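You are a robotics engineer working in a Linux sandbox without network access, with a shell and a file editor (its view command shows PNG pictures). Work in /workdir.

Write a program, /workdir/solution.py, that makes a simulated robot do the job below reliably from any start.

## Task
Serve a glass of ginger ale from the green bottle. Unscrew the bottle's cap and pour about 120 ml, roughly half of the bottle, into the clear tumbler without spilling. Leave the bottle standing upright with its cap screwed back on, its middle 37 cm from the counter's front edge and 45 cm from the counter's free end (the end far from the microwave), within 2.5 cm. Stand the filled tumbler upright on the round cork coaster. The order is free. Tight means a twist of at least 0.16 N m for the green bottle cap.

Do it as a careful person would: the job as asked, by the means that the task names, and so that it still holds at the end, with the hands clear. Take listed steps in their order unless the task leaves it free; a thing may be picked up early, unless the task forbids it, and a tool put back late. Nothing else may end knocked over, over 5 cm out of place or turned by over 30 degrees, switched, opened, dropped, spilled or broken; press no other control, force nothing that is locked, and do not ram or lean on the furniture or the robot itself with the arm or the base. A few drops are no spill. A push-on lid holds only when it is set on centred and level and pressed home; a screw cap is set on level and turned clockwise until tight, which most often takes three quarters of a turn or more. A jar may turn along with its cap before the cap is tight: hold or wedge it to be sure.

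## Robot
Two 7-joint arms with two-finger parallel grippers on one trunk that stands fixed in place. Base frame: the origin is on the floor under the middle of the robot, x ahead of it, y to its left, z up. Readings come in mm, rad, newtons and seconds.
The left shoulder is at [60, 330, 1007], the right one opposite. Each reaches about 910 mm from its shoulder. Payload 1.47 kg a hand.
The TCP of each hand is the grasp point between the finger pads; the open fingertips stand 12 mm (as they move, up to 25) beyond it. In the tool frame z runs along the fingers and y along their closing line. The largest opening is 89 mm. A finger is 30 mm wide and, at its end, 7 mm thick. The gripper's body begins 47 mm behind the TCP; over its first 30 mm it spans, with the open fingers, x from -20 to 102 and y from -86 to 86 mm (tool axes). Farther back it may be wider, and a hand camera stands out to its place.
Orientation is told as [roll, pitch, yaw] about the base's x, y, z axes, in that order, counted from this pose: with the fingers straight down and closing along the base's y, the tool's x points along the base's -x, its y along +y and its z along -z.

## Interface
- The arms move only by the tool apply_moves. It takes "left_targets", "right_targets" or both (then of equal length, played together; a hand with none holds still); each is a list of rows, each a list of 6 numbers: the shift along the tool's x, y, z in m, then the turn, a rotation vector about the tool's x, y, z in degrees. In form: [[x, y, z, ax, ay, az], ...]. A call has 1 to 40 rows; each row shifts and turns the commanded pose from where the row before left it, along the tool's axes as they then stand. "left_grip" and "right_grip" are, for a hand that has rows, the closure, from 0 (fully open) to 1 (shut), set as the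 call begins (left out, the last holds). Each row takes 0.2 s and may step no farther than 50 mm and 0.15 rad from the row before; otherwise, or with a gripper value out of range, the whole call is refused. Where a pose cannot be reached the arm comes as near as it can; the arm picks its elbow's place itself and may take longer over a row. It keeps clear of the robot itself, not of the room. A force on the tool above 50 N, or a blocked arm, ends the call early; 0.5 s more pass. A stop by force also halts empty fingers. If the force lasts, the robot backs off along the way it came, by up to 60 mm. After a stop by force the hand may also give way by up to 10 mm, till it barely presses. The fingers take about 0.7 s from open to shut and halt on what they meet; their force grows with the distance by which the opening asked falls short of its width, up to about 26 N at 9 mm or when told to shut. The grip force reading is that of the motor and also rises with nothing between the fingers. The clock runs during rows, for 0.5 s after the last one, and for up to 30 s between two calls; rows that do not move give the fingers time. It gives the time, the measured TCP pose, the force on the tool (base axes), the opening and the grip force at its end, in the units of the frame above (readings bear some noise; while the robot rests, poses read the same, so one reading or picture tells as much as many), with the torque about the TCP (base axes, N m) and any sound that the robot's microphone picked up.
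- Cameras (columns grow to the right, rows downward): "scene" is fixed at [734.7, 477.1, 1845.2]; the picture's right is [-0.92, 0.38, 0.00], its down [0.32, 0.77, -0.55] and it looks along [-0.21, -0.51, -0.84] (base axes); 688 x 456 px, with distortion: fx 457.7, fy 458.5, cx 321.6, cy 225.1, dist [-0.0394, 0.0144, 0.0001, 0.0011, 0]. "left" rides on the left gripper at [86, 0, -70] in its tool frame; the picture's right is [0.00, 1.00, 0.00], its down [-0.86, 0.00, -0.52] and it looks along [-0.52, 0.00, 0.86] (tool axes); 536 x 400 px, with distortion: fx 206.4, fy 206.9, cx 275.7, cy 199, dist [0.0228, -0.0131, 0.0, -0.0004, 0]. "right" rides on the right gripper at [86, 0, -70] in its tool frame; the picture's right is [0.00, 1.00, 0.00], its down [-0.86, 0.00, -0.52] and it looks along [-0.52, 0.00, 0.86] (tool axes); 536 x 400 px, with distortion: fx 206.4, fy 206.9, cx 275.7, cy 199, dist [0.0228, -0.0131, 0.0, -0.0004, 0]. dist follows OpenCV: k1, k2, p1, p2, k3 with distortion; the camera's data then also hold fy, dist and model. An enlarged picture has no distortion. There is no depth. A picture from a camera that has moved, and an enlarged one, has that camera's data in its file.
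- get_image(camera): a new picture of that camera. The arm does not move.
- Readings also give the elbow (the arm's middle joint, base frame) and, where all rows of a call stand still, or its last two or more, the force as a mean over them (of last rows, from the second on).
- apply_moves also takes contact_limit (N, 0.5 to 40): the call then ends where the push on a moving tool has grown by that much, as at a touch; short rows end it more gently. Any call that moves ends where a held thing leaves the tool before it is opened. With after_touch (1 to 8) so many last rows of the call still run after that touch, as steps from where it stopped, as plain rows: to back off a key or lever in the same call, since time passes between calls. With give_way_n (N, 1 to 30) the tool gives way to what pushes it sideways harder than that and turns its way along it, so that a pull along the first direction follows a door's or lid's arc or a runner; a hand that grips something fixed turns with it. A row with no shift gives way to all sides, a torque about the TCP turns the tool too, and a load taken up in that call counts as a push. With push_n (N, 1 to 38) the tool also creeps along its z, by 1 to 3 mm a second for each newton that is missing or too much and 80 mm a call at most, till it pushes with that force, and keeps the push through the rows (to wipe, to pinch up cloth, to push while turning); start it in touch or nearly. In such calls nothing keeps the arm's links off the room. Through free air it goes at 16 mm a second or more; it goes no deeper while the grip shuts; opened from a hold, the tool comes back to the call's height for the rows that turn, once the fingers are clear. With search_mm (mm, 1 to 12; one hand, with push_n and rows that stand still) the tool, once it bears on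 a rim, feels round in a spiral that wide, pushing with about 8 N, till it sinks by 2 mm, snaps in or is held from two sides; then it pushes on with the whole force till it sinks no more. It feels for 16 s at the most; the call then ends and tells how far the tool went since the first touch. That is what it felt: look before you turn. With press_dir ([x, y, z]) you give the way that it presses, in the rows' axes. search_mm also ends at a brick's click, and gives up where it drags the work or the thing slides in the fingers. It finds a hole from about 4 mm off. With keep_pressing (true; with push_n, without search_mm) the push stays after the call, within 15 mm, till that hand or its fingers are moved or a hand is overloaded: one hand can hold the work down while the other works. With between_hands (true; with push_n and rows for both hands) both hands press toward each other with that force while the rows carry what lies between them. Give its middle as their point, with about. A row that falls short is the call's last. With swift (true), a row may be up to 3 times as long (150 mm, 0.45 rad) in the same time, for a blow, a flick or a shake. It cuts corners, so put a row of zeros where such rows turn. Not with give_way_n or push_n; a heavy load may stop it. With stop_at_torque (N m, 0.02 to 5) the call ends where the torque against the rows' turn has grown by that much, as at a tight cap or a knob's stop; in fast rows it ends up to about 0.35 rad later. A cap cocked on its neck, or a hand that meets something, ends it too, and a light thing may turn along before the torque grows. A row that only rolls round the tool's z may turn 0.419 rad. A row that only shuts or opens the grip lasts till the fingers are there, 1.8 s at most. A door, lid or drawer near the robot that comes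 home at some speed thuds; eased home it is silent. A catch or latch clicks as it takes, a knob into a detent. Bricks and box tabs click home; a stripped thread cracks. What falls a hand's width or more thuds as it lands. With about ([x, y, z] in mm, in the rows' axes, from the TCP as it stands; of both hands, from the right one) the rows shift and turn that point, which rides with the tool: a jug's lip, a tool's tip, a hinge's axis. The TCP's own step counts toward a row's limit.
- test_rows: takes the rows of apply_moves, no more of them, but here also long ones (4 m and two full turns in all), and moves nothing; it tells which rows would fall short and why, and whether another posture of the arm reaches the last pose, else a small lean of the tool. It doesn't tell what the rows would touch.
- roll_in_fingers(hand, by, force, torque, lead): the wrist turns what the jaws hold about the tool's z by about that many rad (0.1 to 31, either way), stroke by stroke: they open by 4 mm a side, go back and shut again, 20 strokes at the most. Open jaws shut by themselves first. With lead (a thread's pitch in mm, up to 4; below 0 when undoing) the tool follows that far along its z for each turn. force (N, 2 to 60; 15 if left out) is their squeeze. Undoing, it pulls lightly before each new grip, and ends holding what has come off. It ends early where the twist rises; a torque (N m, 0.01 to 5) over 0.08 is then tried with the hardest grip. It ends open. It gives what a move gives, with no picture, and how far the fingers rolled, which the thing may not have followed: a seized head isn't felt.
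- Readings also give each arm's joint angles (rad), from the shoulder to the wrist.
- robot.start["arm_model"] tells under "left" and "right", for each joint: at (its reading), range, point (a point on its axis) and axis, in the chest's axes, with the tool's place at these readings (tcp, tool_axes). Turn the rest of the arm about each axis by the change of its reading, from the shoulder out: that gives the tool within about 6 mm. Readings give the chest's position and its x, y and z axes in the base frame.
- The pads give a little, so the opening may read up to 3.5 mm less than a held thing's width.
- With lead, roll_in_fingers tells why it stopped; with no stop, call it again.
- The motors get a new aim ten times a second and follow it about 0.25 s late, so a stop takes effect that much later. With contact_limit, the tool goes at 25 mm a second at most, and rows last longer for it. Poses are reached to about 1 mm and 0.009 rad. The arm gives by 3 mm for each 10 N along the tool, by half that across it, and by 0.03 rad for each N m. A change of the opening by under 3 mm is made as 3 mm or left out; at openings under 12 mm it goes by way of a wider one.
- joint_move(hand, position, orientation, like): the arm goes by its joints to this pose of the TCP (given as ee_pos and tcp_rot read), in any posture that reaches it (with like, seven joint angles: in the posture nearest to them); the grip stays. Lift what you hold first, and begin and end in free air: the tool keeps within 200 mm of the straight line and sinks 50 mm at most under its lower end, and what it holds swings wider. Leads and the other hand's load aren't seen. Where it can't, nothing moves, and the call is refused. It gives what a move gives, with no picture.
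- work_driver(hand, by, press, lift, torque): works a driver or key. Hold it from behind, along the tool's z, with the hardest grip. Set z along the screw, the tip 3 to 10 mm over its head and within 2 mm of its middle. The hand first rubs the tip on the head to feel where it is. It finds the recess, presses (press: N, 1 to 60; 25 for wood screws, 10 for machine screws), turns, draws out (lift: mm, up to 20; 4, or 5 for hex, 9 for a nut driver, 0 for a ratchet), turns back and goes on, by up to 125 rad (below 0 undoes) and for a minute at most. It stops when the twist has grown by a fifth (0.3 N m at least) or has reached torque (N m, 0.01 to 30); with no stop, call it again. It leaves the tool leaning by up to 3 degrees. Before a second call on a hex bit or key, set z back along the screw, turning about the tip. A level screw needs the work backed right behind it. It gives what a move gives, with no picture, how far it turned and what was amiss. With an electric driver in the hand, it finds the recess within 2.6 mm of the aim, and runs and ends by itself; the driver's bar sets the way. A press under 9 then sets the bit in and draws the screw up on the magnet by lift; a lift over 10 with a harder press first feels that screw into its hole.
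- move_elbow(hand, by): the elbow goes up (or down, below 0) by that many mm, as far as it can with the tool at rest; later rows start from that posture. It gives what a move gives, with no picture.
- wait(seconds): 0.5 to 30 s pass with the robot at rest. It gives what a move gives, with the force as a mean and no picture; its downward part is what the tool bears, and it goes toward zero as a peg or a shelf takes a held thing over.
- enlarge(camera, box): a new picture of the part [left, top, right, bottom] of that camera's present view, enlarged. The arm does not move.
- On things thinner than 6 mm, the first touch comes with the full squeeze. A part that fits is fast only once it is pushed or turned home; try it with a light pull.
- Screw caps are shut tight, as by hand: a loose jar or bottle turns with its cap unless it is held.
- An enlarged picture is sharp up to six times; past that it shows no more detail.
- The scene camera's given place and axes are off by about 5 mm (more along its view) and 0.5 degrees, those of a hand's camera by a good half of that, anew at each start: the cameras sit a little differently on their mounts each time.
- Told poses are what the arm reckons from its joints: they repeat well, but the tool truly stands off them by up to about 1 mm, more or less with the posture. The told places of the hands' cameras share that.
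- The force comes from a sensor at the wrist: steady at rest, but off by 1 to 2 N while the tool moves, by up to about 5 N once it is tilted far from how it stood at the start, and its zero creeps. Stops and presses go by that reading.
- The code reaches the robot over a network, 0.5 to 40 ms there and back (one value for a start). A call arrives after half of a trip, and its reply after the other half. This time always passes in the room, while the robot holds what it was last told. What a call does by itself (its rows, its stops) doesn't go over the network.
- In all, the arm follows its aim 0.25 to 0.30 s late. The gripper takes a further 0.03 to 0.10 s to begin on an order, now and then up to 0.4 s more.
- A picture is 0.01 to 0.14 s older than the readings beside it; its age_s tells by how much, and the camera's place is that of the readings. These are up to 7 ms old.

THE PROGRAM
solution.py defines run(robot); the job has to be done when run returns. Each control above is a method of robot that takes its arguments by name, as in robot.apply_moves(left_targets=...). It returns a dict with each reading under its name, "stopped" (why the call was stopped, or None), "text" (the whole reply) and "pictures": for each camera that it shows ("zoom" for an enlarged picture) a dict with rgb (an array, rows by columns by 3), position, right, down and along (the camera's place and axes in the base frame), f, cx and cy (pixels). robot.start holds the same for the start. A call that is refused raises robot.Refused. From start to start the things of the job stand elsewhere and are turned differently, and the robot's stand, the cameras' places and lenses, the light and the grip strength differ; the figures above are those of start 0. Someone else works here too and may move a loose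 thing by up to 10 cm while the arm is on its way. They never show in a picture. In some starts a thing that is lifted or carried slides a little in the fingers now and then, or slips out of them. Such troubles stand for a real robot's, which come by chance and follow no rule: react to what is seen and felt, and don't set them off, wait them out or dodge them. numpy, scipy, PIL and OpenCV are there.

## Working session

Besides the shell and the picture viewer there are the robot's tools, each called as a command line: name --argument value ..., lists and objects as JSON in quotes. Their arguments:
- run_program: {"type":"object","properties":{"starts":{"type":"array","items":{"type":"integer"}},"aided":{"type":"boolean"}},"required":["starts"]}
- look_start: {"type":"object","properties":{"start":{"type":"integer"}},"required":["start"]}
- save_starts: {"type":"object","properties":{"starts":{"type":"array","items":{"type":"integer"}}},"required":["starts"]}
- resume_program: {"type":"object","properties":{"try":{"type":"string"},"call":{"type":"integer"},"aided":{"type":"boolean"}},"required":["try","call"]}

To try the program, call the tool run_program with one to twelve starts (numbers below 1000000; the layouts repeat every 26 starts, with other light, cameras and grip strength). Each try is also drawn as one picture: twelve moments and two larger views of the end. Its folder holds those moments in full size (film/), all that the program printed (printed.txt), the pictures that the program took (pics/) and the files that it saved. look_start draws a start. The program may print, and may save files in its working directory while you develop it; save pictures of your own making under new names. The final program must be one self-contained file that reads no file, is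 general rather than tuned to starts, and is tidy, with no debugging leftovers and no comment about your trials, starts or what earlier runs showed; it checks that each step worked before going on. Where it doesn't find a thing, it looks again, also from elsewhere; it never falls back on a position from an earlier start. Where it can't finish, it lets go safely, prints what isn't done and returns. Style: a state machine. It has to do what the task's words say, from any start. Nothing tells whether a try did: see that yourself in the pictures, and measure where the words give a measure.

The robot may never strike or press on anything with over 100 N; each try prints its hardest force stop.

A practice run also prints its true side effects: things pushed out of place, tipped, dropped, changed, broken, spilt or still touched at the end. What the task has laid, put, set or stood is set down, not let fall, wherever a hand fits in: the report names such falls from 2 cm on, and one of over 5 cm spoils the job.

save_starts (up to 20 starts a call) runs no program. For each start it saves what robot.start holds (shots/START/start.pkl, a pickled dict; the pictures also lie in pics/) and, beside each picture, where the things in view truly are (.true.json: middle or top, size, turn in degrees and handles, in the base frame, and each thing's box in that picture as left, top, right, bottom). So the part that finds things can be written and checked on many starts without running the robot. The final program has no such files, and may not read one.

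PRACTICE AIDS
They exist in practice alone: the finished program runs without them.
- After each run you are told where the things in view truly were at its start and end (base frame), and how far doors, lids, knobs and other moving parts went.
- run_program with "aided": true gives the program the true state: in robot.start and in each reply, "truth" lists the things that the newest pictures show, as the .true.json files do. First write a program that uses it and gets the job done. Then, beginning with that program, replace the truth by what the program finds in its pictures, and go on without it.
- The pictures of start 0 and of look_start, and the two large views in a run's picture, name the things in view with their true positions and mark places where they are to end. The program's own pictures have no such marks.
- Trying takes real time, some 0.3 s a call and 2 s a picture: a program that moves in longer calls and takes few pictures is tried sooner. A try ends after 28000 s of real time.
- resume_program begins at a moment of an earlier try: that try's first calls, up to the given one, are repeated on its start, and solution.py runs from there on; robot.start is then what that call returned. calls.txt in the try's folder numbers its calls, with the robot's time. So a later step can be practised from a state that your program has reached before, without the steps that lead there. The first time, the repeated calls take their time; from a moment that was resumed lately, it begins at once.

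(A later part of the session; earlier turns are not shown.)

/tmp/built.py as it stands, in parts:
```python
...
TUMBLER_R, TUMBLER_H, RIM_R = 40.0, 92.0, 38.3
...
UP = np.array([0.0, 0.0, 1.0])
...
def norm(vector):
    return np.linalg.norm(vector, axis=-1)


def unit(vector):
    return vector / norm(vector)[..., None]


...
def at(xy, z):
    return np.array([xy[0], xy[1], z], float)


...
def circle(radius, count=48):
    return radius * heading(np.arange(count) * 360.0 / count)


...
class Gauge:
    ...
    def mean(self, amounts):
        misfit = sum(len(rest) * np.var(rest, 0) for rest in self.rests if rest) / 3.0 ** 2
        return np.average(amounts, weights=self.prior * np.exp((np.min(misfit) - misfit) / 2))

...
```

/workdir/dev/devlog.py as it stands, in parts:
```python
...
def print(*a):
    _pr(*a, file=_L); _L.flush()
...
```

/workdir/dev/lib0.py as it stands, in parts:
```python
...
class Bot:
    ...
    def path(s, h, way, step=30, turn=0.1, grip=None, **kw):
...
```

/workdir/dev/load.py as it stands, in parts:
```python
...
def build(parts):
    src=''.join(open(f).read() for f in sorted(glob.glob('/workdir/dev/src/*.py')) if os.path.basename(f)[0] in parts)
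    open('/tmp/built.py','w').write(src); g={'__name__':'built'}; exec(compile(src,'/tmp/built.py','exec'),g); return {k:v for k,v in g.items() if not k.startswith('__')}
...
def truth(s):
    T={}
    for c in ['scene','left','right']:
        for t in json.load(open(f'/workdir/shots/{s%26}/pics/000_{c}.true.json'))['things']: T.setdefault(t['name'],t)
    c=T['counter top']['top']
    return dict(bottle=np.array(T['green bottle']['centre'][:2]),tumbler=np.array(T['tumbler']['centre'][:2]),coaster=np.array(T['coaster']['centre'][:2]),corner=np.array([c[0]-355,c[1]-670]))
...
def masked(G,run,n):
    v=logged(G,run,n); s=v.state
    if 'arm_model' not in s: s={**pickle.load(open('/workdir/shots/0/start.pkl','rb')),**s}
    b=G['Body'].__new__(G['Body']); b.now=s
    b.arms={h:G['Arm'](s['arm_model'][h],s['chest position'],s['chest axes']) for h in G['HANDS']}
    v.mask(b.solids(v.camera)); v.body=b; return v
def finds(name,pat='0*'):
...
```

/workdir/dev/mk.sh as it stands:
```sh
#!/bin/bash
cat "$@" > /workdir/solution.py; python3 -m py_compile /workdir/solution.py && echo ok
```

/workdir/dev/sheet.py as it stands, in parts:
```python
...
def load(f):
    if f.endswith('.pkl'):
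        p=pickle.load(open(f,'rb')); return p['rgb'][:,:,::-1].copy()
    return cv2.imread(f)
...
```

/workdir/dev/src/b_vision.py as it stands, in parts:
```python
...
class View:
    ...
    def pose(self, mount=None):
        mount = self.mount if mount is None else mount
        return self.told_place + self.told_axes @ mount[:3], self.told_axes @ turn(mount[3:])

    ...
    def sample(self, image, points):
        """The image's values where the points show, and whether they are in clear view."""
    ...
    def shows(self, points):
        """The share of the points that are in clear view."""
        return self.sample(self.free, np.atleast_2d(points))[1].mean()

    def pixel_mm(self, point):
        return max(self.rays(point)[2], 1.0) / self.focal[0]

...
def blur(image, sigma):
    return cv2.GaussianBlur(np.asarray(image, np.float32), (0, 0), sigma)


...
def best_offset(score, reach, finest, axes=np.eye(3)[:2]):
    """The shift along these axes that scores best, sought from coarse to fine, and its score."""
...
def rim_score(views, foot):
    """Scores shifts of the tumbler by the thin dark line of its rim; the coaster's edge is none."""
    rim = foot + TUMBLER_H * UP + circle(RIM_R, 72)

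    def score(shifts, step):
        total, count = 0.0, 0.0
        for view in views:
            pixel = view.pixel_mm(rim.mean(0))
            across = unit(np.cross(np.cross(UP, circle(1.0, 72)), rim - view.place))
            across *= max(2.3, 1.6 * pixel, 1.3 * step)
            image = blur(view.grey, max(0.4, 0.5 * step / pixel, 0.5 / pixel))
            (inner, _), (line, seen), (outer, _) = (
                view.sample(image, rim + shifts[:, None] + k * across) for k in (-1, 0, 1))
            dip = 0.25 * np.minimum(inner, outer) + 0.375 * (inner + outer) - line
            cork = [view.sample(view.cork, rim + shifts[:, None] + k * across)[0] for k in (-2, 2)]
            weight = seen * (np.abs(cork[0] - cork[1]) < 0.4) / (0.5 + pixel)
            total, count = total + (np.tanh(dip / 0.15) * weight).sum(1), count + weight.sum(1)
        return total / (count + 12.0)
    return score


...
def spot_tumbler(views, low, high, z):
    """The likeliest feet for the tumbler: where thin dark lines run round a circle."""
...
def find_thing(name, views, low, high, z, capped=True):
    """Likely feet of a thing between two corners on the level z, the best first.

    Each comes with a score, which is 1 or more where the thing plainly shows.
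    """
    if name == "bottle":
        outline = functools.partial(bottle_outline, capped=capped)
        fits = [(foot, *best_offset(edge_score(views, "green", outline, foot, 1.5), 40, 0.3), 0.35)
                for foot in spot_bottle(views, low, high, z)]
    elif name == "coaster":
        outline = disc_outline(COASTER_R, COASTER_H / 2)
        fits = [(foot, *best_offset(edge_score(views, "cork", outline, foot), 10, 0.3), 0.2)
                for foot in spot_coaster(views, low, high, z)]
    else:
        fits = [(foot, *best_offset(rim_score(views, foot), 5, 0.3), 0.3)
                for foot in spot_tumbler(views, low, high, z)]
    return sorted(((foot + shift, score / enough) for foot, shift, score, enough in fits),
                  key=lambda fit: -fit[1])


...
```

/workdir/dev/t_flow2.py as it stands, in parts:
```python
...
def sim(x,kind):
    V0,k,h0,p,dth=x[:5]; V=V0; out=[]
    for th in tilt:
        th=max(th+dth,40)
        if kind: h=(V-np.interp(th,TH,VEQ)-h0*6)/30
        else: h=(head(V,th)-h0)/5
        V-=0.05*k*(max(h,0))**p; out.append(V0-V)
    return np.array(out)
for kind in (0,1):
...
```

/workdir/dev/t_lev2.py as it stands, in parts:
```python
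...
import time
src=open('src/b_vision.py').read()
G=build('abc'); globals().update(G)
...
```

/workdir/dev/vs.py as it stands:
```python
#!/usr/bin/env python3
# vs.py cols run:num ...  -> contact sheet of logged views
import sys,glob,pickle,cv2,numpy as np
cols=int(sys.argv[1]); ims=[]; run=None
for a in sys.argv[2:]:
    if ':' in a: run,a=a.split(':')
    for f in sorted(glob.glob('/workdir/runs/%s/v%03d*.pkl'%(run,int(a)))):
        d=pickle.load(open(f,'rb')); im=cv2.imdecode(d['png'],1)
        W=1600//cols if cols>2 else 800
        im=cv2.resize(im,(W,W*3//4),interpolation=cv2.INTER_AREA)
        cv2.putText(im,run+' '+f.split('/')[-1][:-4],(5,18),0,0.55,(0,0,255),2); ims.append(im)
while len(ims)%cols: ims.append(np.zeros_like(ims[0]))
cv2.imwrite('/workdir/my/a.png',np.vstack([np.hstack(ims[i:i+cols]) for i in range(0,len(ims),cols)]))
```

View /workdir/my/a.png

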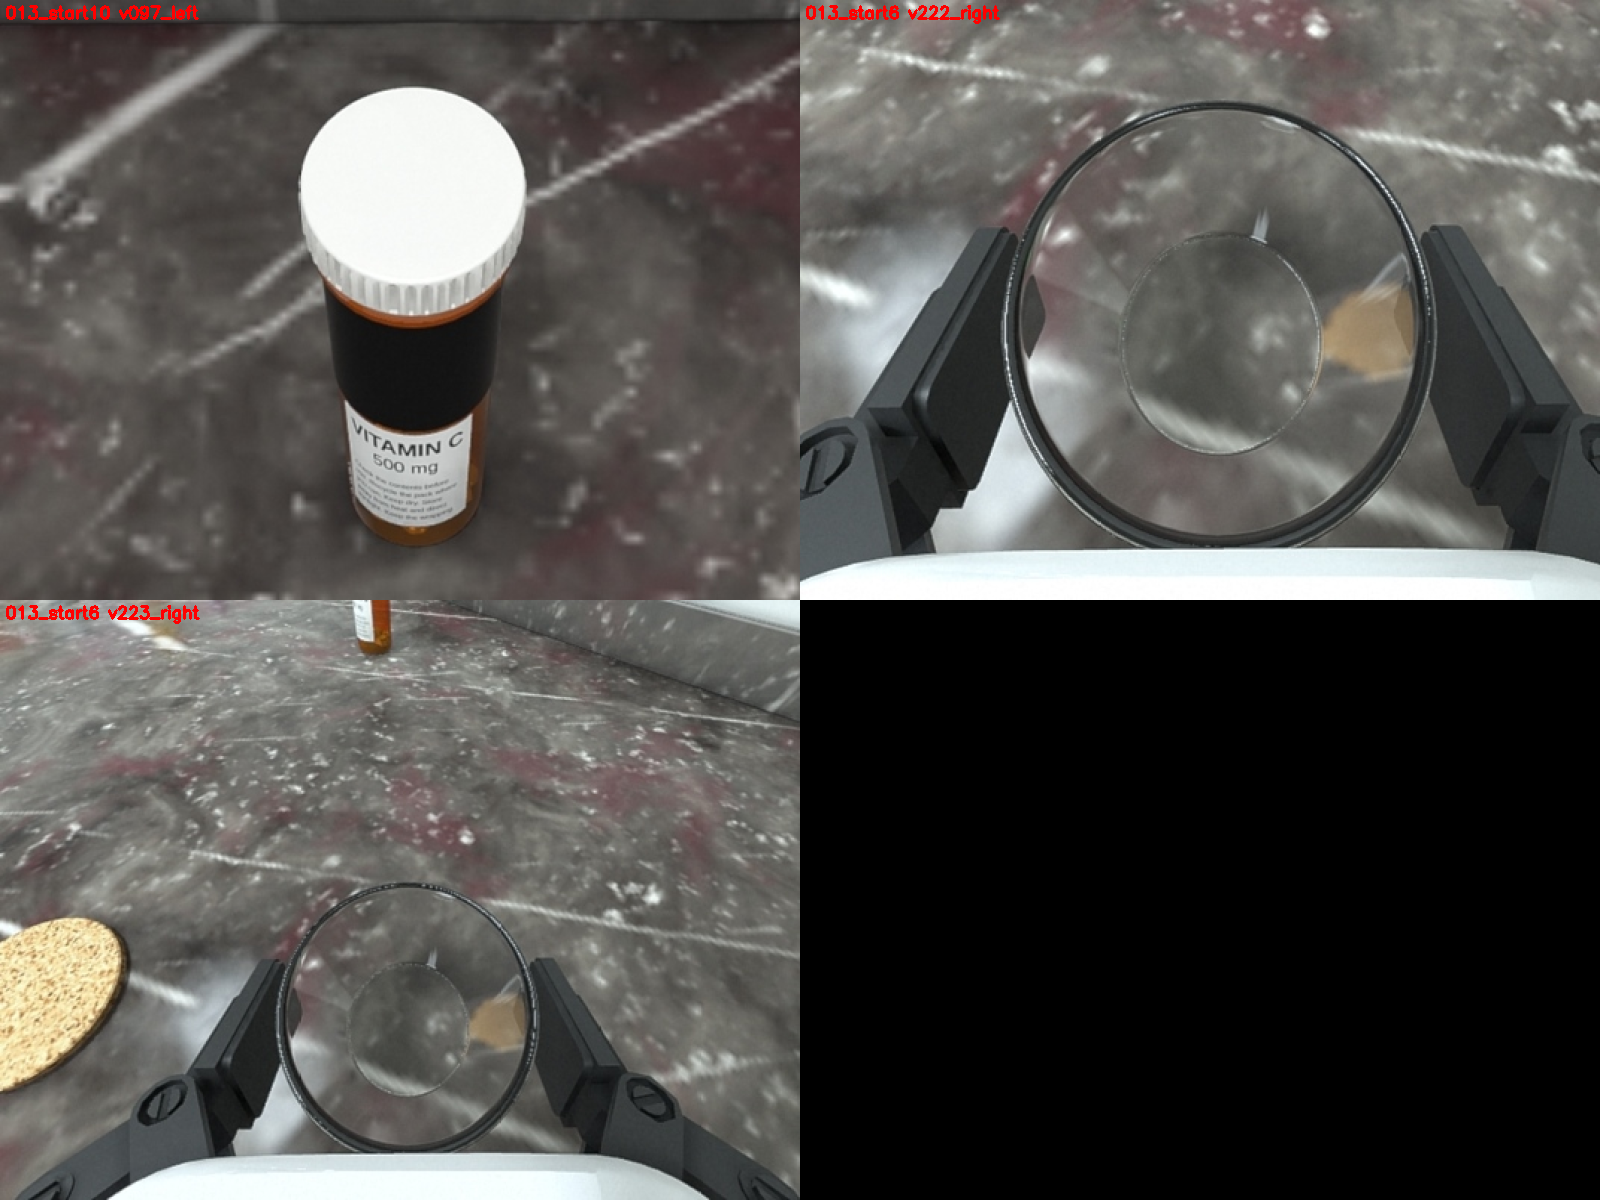

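```bash
cd /workdir/dev; cat > t_tum2.py <<'E'
from load import *
import random,time
G=build('abcd'); globals().update(G)
random.seed(1)
if not os.path.exists('/tmp/tumset.pkl'):
    S=[]
    for pat in ('009*','013_start[0-9]','013_start1[01]'):
        L=list(finds('tumbler',pat))
        byrun={}
        for l in L: byrun.setdefault(l[0],[]).append(l)
        for run,LL in byrun.items():
            if len(LL)>14: LL=sorted(LL,key=lambda l:-l[2][0][1] if l[2][0][1]<1.4 else 0)[:7]+random.sample(LL,7)
            for run,n,old in LL:
                S.append((run,n,old))
    S.append(('013_start10',97,[l for l in finds('tumbler','013_start10') if l[1]==97][0][2]))
    pickle.dump(S,open('/tmp/tumset.pkl','wb'))
S=pickle.load(open('/tmp/tumset.pkl','rb'))
def mk(kind):
  def rim_score(views, foot):
    rim = foot + TUMBLER_H * UP + circle(RIM_R, 72)
    def score(shifts, step):
        total, count = 0.0, 0.0
        for view in views:
            pixel = view.pixel_mm(rim.mean(0))
            across = unit(np.cross(np.cross(UP, circle(1.0, 72)), rim - view.place))
            across *= max(2.3, 1.6 * pixel, 1.3 * step)
            image = blur(view.grey, max(0.4, 0.5 * step / pixel, 0.5 / pixel))
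            (inner, _), (line, seen), (outer, _) = (view.sample(image, rim + shifts[:, None] + k * across) for k in (-1, 0, 1))
            d=np.abs(inner-outer); weight = seen / (0.5 + pixel)
            if kind==0:
                dip = 0.25 * np.minimum(inner, outer) + 0.375 * (inner + outer) - line
                cork = [view.sample(view.cork, rim + shifts[:, None] + k * across)[0] for k in (-2, 2)]
                weight = weight * (np.abs(cork[0] - cork[1]) < 0.4)
            elif kind==1: dip=np.minimum(inner,outer)-line+0.5*d*np.exp(-(d/0.35)**2)
            elif kind==2:
                dip = 0.25 * np.minimum(inner, outer) + 0.375 * (inner + outer) - line
                weight=weight*(d<0.45)
            elif kind==3:
                dip = 0.25 * np.minimum(inner, outer) + 0.375 * (inner + outer) - line
                weight=weight*np.exp(-(d/0.4)**2)
            total, count = total + (np.tanh(dip / 0.15) * weight).sum(1), count + weight.sum(1)
        return total / (count + 12.0)
    return score
  return rim_score
R=[]
for run,n,old in S:
    v=masked(G,run,n); tr=v.truth.get('tumbler')
    if tr is None: continue
    f=np.array(old[0][0]); t=np.array([tr[0],tr[1],f[2]])
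    vis=v.shows(t+92*UP+circle(38))
    if vis>0.6 and (norm(f-t)<8 or norm((v.place-t)[:2])<150):
        R.append((1,run,n,[(lambda r:(r[1]/0.3,norm(r[0])))(best_offset(mk(k)([v],t),5,0.3)) for k in range(4)]))
    for c,s in old:
        c=np.array(c)
        if norm(c-t)>15 and s>0.45: R.append((0,run,n,[(best_offset(mk(k)([v],c),5,0.3)[1]/0.3,0) for k in range(4)]))
for k in range(4):
    T=sorted((round(float(r[3][k][0]),2),r[1][:3]+r[1][9:],r[2]) for r in R if r[0]); F=sorted(((round(float(r[3][k][0]),2),r[1][:3]+r[1][9:],r[2]) for r in R if not r[0]),reverse=True)
    print(k,len(T),len(F),'true low',T[:7],'med',T[len(T)//2][0],'\n   false high',F[:6], 'err',np.percentile([r[3][k][1] for r in R if r[0]],[50,95,100]))
E
time python3 t_tum2.py
```

```text
0 136 67 true low [(0.53, '0132', 217), (0.74, '0132', 216), (0.93, '0136', 482), (1.12, '0132', 344), (1.18, '0136', 493), (1.27, '0132', 536), (1.29, '0136', 236)] med 2.14 
   false high [(1.26, '01310', 133), (1.25, '01310', 112), (1.25, '01310', 106), (1.24, '01310', 115), (1.24, '01310', 115), (1.23, '01310', 127)] err [2.21 3.27 4.47]
1 136 67 true low [(0.34, '0132', 217), (0.51, '0132', 216), (0.76, '0132', 344), (0.82, '0136', 482), (0.94, '0132', 536), (0.99, '0132', 408), (1.06, '0136', 236)] med 1.99 
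   false high [(2.29, '0139', 20), (2.28, '0139', 38), (2.28, '0139', 23), (2.28, '0139', 23), (2.27, '0139', 17), (2.26, '0139', 44)] err [2.24 3.72 4.38]
2 136 67 true low [(0.74, '0132', 217), (0.91, '0132', 216), (1.29, '0132', 344), (1.34, '0132', 536), (1.38, '0132', 408), (1.53, '0136', 482), (1.55, '0138', 856)] med 2.35 
   false high [(2.41, '0134', 58), (2.41, '0134', 40), (2.41, '0134', 37), (2.41, '0134', 34), (2.41, '0134', 25), (2.39, '0134', 43)] err [2.   3.61 4.47]
3 136 67 true low [(0.7, '0132', 217), (0.98, '0132', 216), (1.29, '0132', 344), (1.38, '0132', 408), (1.46, '0132', 536), (1.46, '0136', 482), (1.51, '0095', 70)] med 2.27 
   false high [(2.27, '01310', 17), (2.25, '01310', 14), (2.09, '0134', 40), (2.09, '0134', 34), (2.09, '0134', 25), (2.08, '0134', 58)] err [2.12 3.2  4.47]
real	0m34.453s
user	0m33.923s
sys	0m0.712s
```

```bash
cd /workdir/dev; python3 - <<'E'
s=open('t_tum2.py').read()
s=s.replace("            total, count = total + (np.tanh","""            if kind:
                cork = [view.sample(view.cork, rim + shifts[:, None] + k * across)[0] for k in (-2, 2)]
                weight = weight * (np.abs(cork[0] - cork[1]) < 0.4)
            total, count = total + (np.tanh""")
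open('t_tum2.py','w').write(s)
E
python3 t_tum2.py; ./vs.py 2 013_start2:216 217 344 013_start6:482
```

```text
0 136 67 true low [(0.53, '0132', 217), (0.74, '0132', 216), (0.93, '0136', 482), (1.12, '0132', 344), (1.18, '0136', 493), (1.27, '0132', 536), (1.29, '0136', 236)] med 2.14 
   false high [(1.26, '01310', 133), (1.25, '01310', 112), (1.25, '01310', 106), (1.24, '01310', 115), (1.24, '01310', 115), (1.23, '01310', 127)] err [2.21 3.27 4.47]
1 136 67 true low [(0.34, '0132', 217), (0.51, '0132', 216), (0.76, '0132', 344), (0.82, '0136', 482), (0.94, '0132', 536), (0.99, '0132', 408), (1.06, '0136', 236)] med 2.0 
   false high [(0.69, '0139', 14), (0.69, '00913', 207), (0.61, '0132', 906), (0.59, '0132', 959), (0.58, '0139', 11), (0.57, '0132', 217)] err [2.33 3.39 4.38]
2 136 67 true low [(0.74, '0132', 217), (0.91, '0132', 216), (1.29, '0132', 344), (1.34, '0132', 536), (1.38, '0132', 408), (1.5, '0095', 70), (1.53, '0136', 482)] med 2.34 
   false high [(0.69, '0137', 339), (0.68, '0132', 217), (0.68, '00913', 207), (0.67, '0139', 14), (0.66, '0092', 100), (0.65, '0132', 906)] err [2.01 3.61 4.47]
3 136 67 true low [(0.7, '0132', 217), (0.98, '0132', 216), (1.29, '0132', 344), (1.38, '0132', 408), (1.42, '0095', 70), (1.46, '0132', 536), (1.46, '0136', 482)] med 2.27 
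   false high [(0.65, '0139', 14), (0.65, '0132', 216), (0.65, '01311', 850), (0.63, '00913', 207), (0.61, '0138', 24), (0.61, '0138', 24)] err [2.12 3.17 4.47]
```

View /workdir/my/a.png

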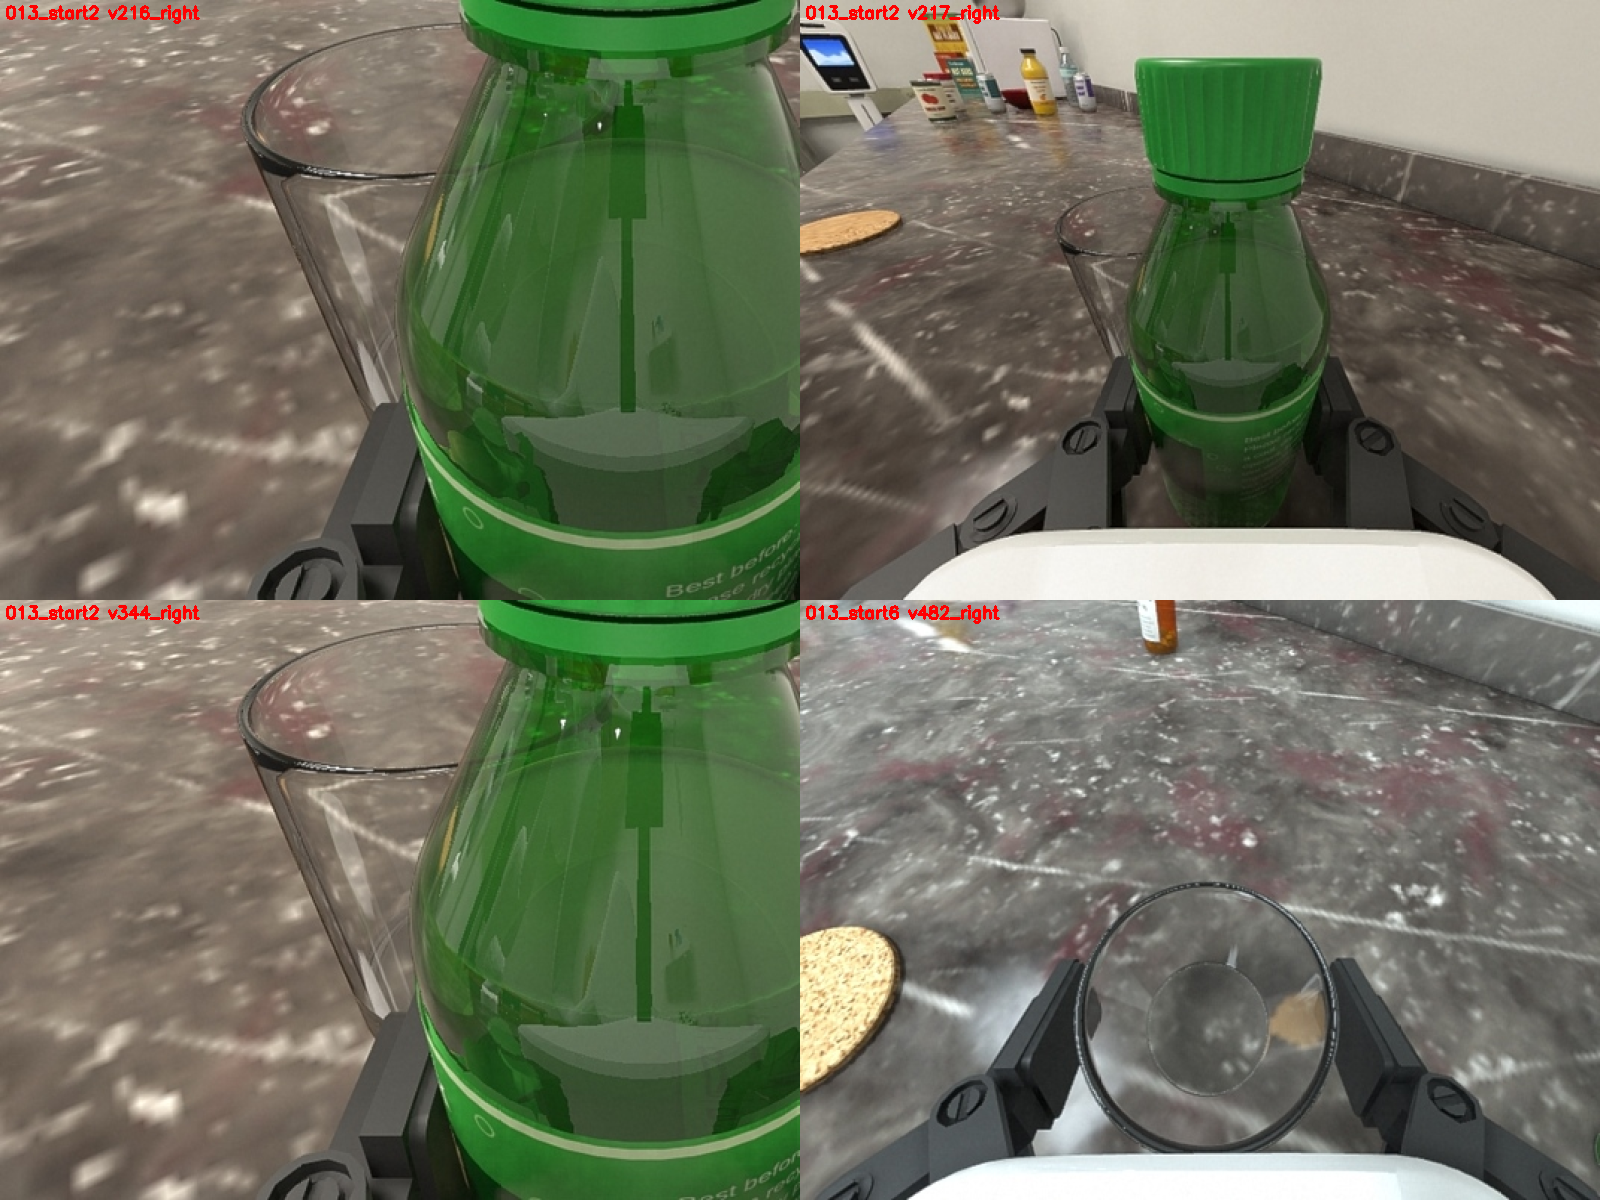

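```bash
cd /workdir/dev; python3 - <<'E'
s=open('src/b_vision.py').read()
s=s.replace('''"""Scores shifts of the tumbler by the thin dark line of its rim; the coaster's edge is none."""''','''"""Scores shifts of the tumbler by the thin dark line of its rim, with the same on both sides."""''')
s=s.replace('''            weight = seen * (np.abs(cork[0] - cork[1]) < 0.4) / (0.5 + pixel)
''','''            alike = (np.abs(cork[0] - cork[1]) < 0.4) * np.exp(-((inner - outer) / 0.4) ** 2)
            weight = seen * alike / (0.5 + pixel)
''')
s=s.replace('''                for foot in spot_tumbler(views, low, high, z)]''','''                for foot in spot_tumbler(views, low, high, z) + [at((low + high) / 2, z)]]''')
open('src/b_vision.py','w').write(s)
E
cat > /tmp/t.py <<'E'
import sys; sys.path.insert(0,'/workdir/dev')
from load import *
G=build('abcd'); globals().update(G)
for run,n in (('013_start6',222),('013_start6',223),('013_start6',482),('013_start6',493)):
    v=masked(G,run,n); p=v.body.pose(v.camera)[0]
    print(n,p,v.truth['tumbler'],find_thing('tumbler',[v],p[:2]-25,p[:2]+26,926.2)[:2])
E
python3 /tmp/t.py; ./mk.sh src/*.py devlog.py
```

```text
222 [ 578.9 -211.1 1000.5] [ 582. -209.  971.] [(array([ 580.4, -211.1,  926.2]), np.float64(1.9656006686950016)), (array([ 601.71, -206.91,  926.2 ]), np.float64(0.3264659861930546))]
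223 [ 578.9 -211.1 1000.5] [ 582. -209.  971.] [(array([ 579.9 , -210.41,  926.2 ]), np.float64(1.4970730558231278)), (array([ 600.9 , -236.29,  926.2 ]), np.float64(0.4323407608569746))]
482 [ 590.9 -217.9  999.9] [ 594. -216.  971.] [(array([ 592.09, -217.9 ,  926.2 ]), np.float64(1.4528895567712783)), (array([ 570.21, -195.59,  926.2 ]), np.float64(0.32881864094080976))]
493 [ 540.6 -263.2 1039.5] [ 594. -216.  971.] [(array([ 529.1, -284.7,  926.2]), np.float64(0.5488132953534935)), (array([ 563.79, -258.45,  926.2 ]), np.float64(0.43572282640584503))]
ok
```

run_program --starts '[0,4,5]' --aided true

```text
start 0: the program ran to its end; ended at 473 s after 179 calls; force stops 0; side effects: none; picture: runs/014_start0/film.png
truly, at the start (base frame, mm): green bottle middle [699.0, -309.0, 999.0], turned -24.0 degrees; tumbler middle [545.0, -47.0, 971.0], turned 110.0 degrees; counter top top [685.0, -30.0, 925.0], turned 0.0 degrees; coaster middle [438.0, 301.0, 928.0], turned -22.0 degrees
truly, at the end (base frame, mm): green bottle middle [701.0, -251.0, 999.0], turned -29.0 degrees; tumbler middle [438.0, 301.0, 977.0], turned 114.0 degrees; counter top top [685.0, -30.0, 925.0], turned 0.0 degrees; coaster middle [438.0, 301.0, 928.0], turned -22.0 degrees; soup can middle [500.0, 704.0, 976.0], turned -10.0 degrees
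poured 120.8 level 105.5 V0 223.6
end t=473 real=1534 calls=179 setbacks=0 []

start 4: the program ran to its end; ended at 438 s after 212 calls; force stops 0; side effects: none; picture: runs/014_start4/film.png
truly, at the start (base frame, mm): green bottle middle [707.0, -15.0, 999.0], turned 28.0 degrees; tumbler middle [462.0, -91.0, 971.0], turned 77.0 degrees; counter top top [735.0, 70.0, 925.0], turned 0.0 degrees; coaster middle [758.0, 186.0, 928.0], turned 60.0 degrees; green bottle cap middle [707.0, -15.0, 1070.0], turned 28.0 degrees
truly, at the end (base frame, mm): green bottle middle [757.0, -145.0, 999.0], turned -8.0 degrees; tumbler middle [758.0, 183.0, 977.0], turned 86.0 degrees; counter top top [735.0, 70.0, 925.0], turned 0.0 degrees; coaster middle [758.0, 186.0, 928.0], turned 60.0 degrees
truly, parts that move: top counter drawer slides from 0 (shut) to 400 (open) mm: 0 at the start, 0 to 0 on the way, 0 at the end; second counter drawer slides from 0 (shut) to 400 (open) mm: 0 at the start, 0 to 0 on the way, 0 at the end; soup can ring pull turns from 0 (shut) to 90 (open) degrees: -0 at the start, -0 to -0 on the way, -0 at the end
end t=437 real=1402 calls=212 setbacks=2 []

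start 5: the program ran to its end; ended at 425 s after 187 calls; force stops 0; side effects: none; picture: runs/014_start5/film.png
truly, at the start (base frame, mm): green bottle middle [903.0, -285.0, 999.0], turned 148.0 degrees; tumbler middle [601.0, -78.0, 971.0], turned 114.0 degrees; counter top top [685.0, -30.0, 925.0], turned 0.0 degrees; coaster middle [524.0, 177.0, 928.0], turned 1.0 degrees
truly, at the end (base frame, mm): green bottle middle [705.0, -248.0, 999.0], turned 150.0 degrees; tumbler middle [527.0, 179.0, 977.0], turned 105.0 degrees; counter top top [685.0, -30.0, 925.0], turned 0.0 degrees; coaster middle [524.0, 177.0, 928.0], turned 1.0 degrees; green bottle cap middle [705.0, -248.0, 1070.0], turned 151.0 degrees; pill bottle cap middle [924.0, 50.0, 1044.0], turned 0.0 degrees; pill bottle middle [924.0, 50.0, 986.0], turned 0.0 degrees
end t=423 real=1326 calls=187 setbacks=1 []
```

```bash
cd /workdir/dev; grep -h -E '!!|-- regrip|level|neck|weigh|=====' /workdir/runs/014_start0/log.txt | cut -c1-150 | tr '\n' ';' ; echo; for s in 4 5; do echo $s; grep -h -E '!!|-- regrip|level|neck|=====' /workdir/runs/014_start$s/log.txt | cut -c1-150| tr '\n' ';'; done
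```

```text
===== survey;===== decide;===== transfer;===== decide;===== hold;      level 105.5;===== uncap;neck [-0.62 -4.7   0.  ] 0.37686365656554704;neck [-0.77 -1.04  0.  ] 0.5517630216976008;===== pour;      neck_shift (array([-3.85, -0.17,  3.6 ]), np.float64(0.6544531655939));      neck_shift (array([-2.46, -0.45,  4.28]), np.float64(0.6334001745315305));      weigh tilt 76.8 N 0.86 poured 10.6 V0 222.4 full_at inf;      weigh tilt 76.8 N 0.76 poured 20.4 V0 225.8 full_at inf;      weigh tilt 76.8 N 0.74 poured 26.2 V0 224.1 full_at inf;      weigh tilt 81.6 N 0.41 poured 45.0 V0 224.1 full_at inf;      weigh tilt 81.6 N 0.30 poured 56.4 V0 224.2 full_at inf;      weigh tilt 81.6 N 0.26 poured 63.8 V0 223.8 full_at inf;      weigh tilt 85.8 N 0.56 poured 83.0 V0 223.8 full_at 217.0;      weigh tilt 85.8 N 0.48 poured 94.8 V0 223.7 full_at 217.1;      weigh tilt 85.8 N 0.42 poured 103.4 V0 223.6 full_at 217.5;poured 120.8 level 105.5 V0 223.6;===== put_back;  -- regrip;===== recap;neck [-1.   -0.14  0.  ] 0.3328518681228161;neck [-3.39 -6.95  0.  ] 0.403707150525103;===== decide;===== transfer;===== decide;===== transfer;===== decide;===== inspect;
4
===== survey;===== decide;===== transfer;  -- regrip;===== decide;===== transfer;      level 105.25;===== decide;===== hold;===== uncap;neck [1.19 0.54 0.  ] 0.3713401673982541;neck [0.32 2.46 0.  ] 0.5824196549753348;===== pour;      neck_shift (array([ 0.08, -1.03, -2.34]), np.float64(0.6043610304928898));      neck_shift (array([-2.09, -1.65, -2.21]), np.float64(0.5478616347236017));  !! #127 pour TROUBLE the bottle has sunk or met something while it was tilted;===== put_back;  -- regrip;  !! #144 put_back TROUBLE the bottle does not show where it stood;===== recover;===== decide;===== hold;===== recap;neck [0.46 3.43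 0.  ] 0.49314144719392056;neck [0.62 1.48 0.  ] 0.45622599186996626;===== decide;===== transfer;===== decide;===== inspect;5
===== survey;===== decide;===== transfer;===== decide;===== transfer;===== decide;===== hold;      level 104.25;===== uncap;neck [-0.86 -1.91  0.  ] 0.43289445961515105;neck [0.57 1.66 0.  ] 0.5838136486709118;===== pour;      neck_shift (array([ 1.11, -1.65,  0.99]), np.float64(0.5139195902435024));      neck_shift (array([ 1.8 , -1.82,  1.18]), np.float64(0.6222933419773149));  !! #117 pour TROUBLE the bottle has sunk or met something while it was tilted;===== put_back;  -- regrip;===== recap;neck [0.32 2.18 0.  ] 0.4407105265806119;neck [-4.34 -7.29  0.  ] 0.4364851069015762;===== decide;===== transfer;===== decide;===== inspect;
```

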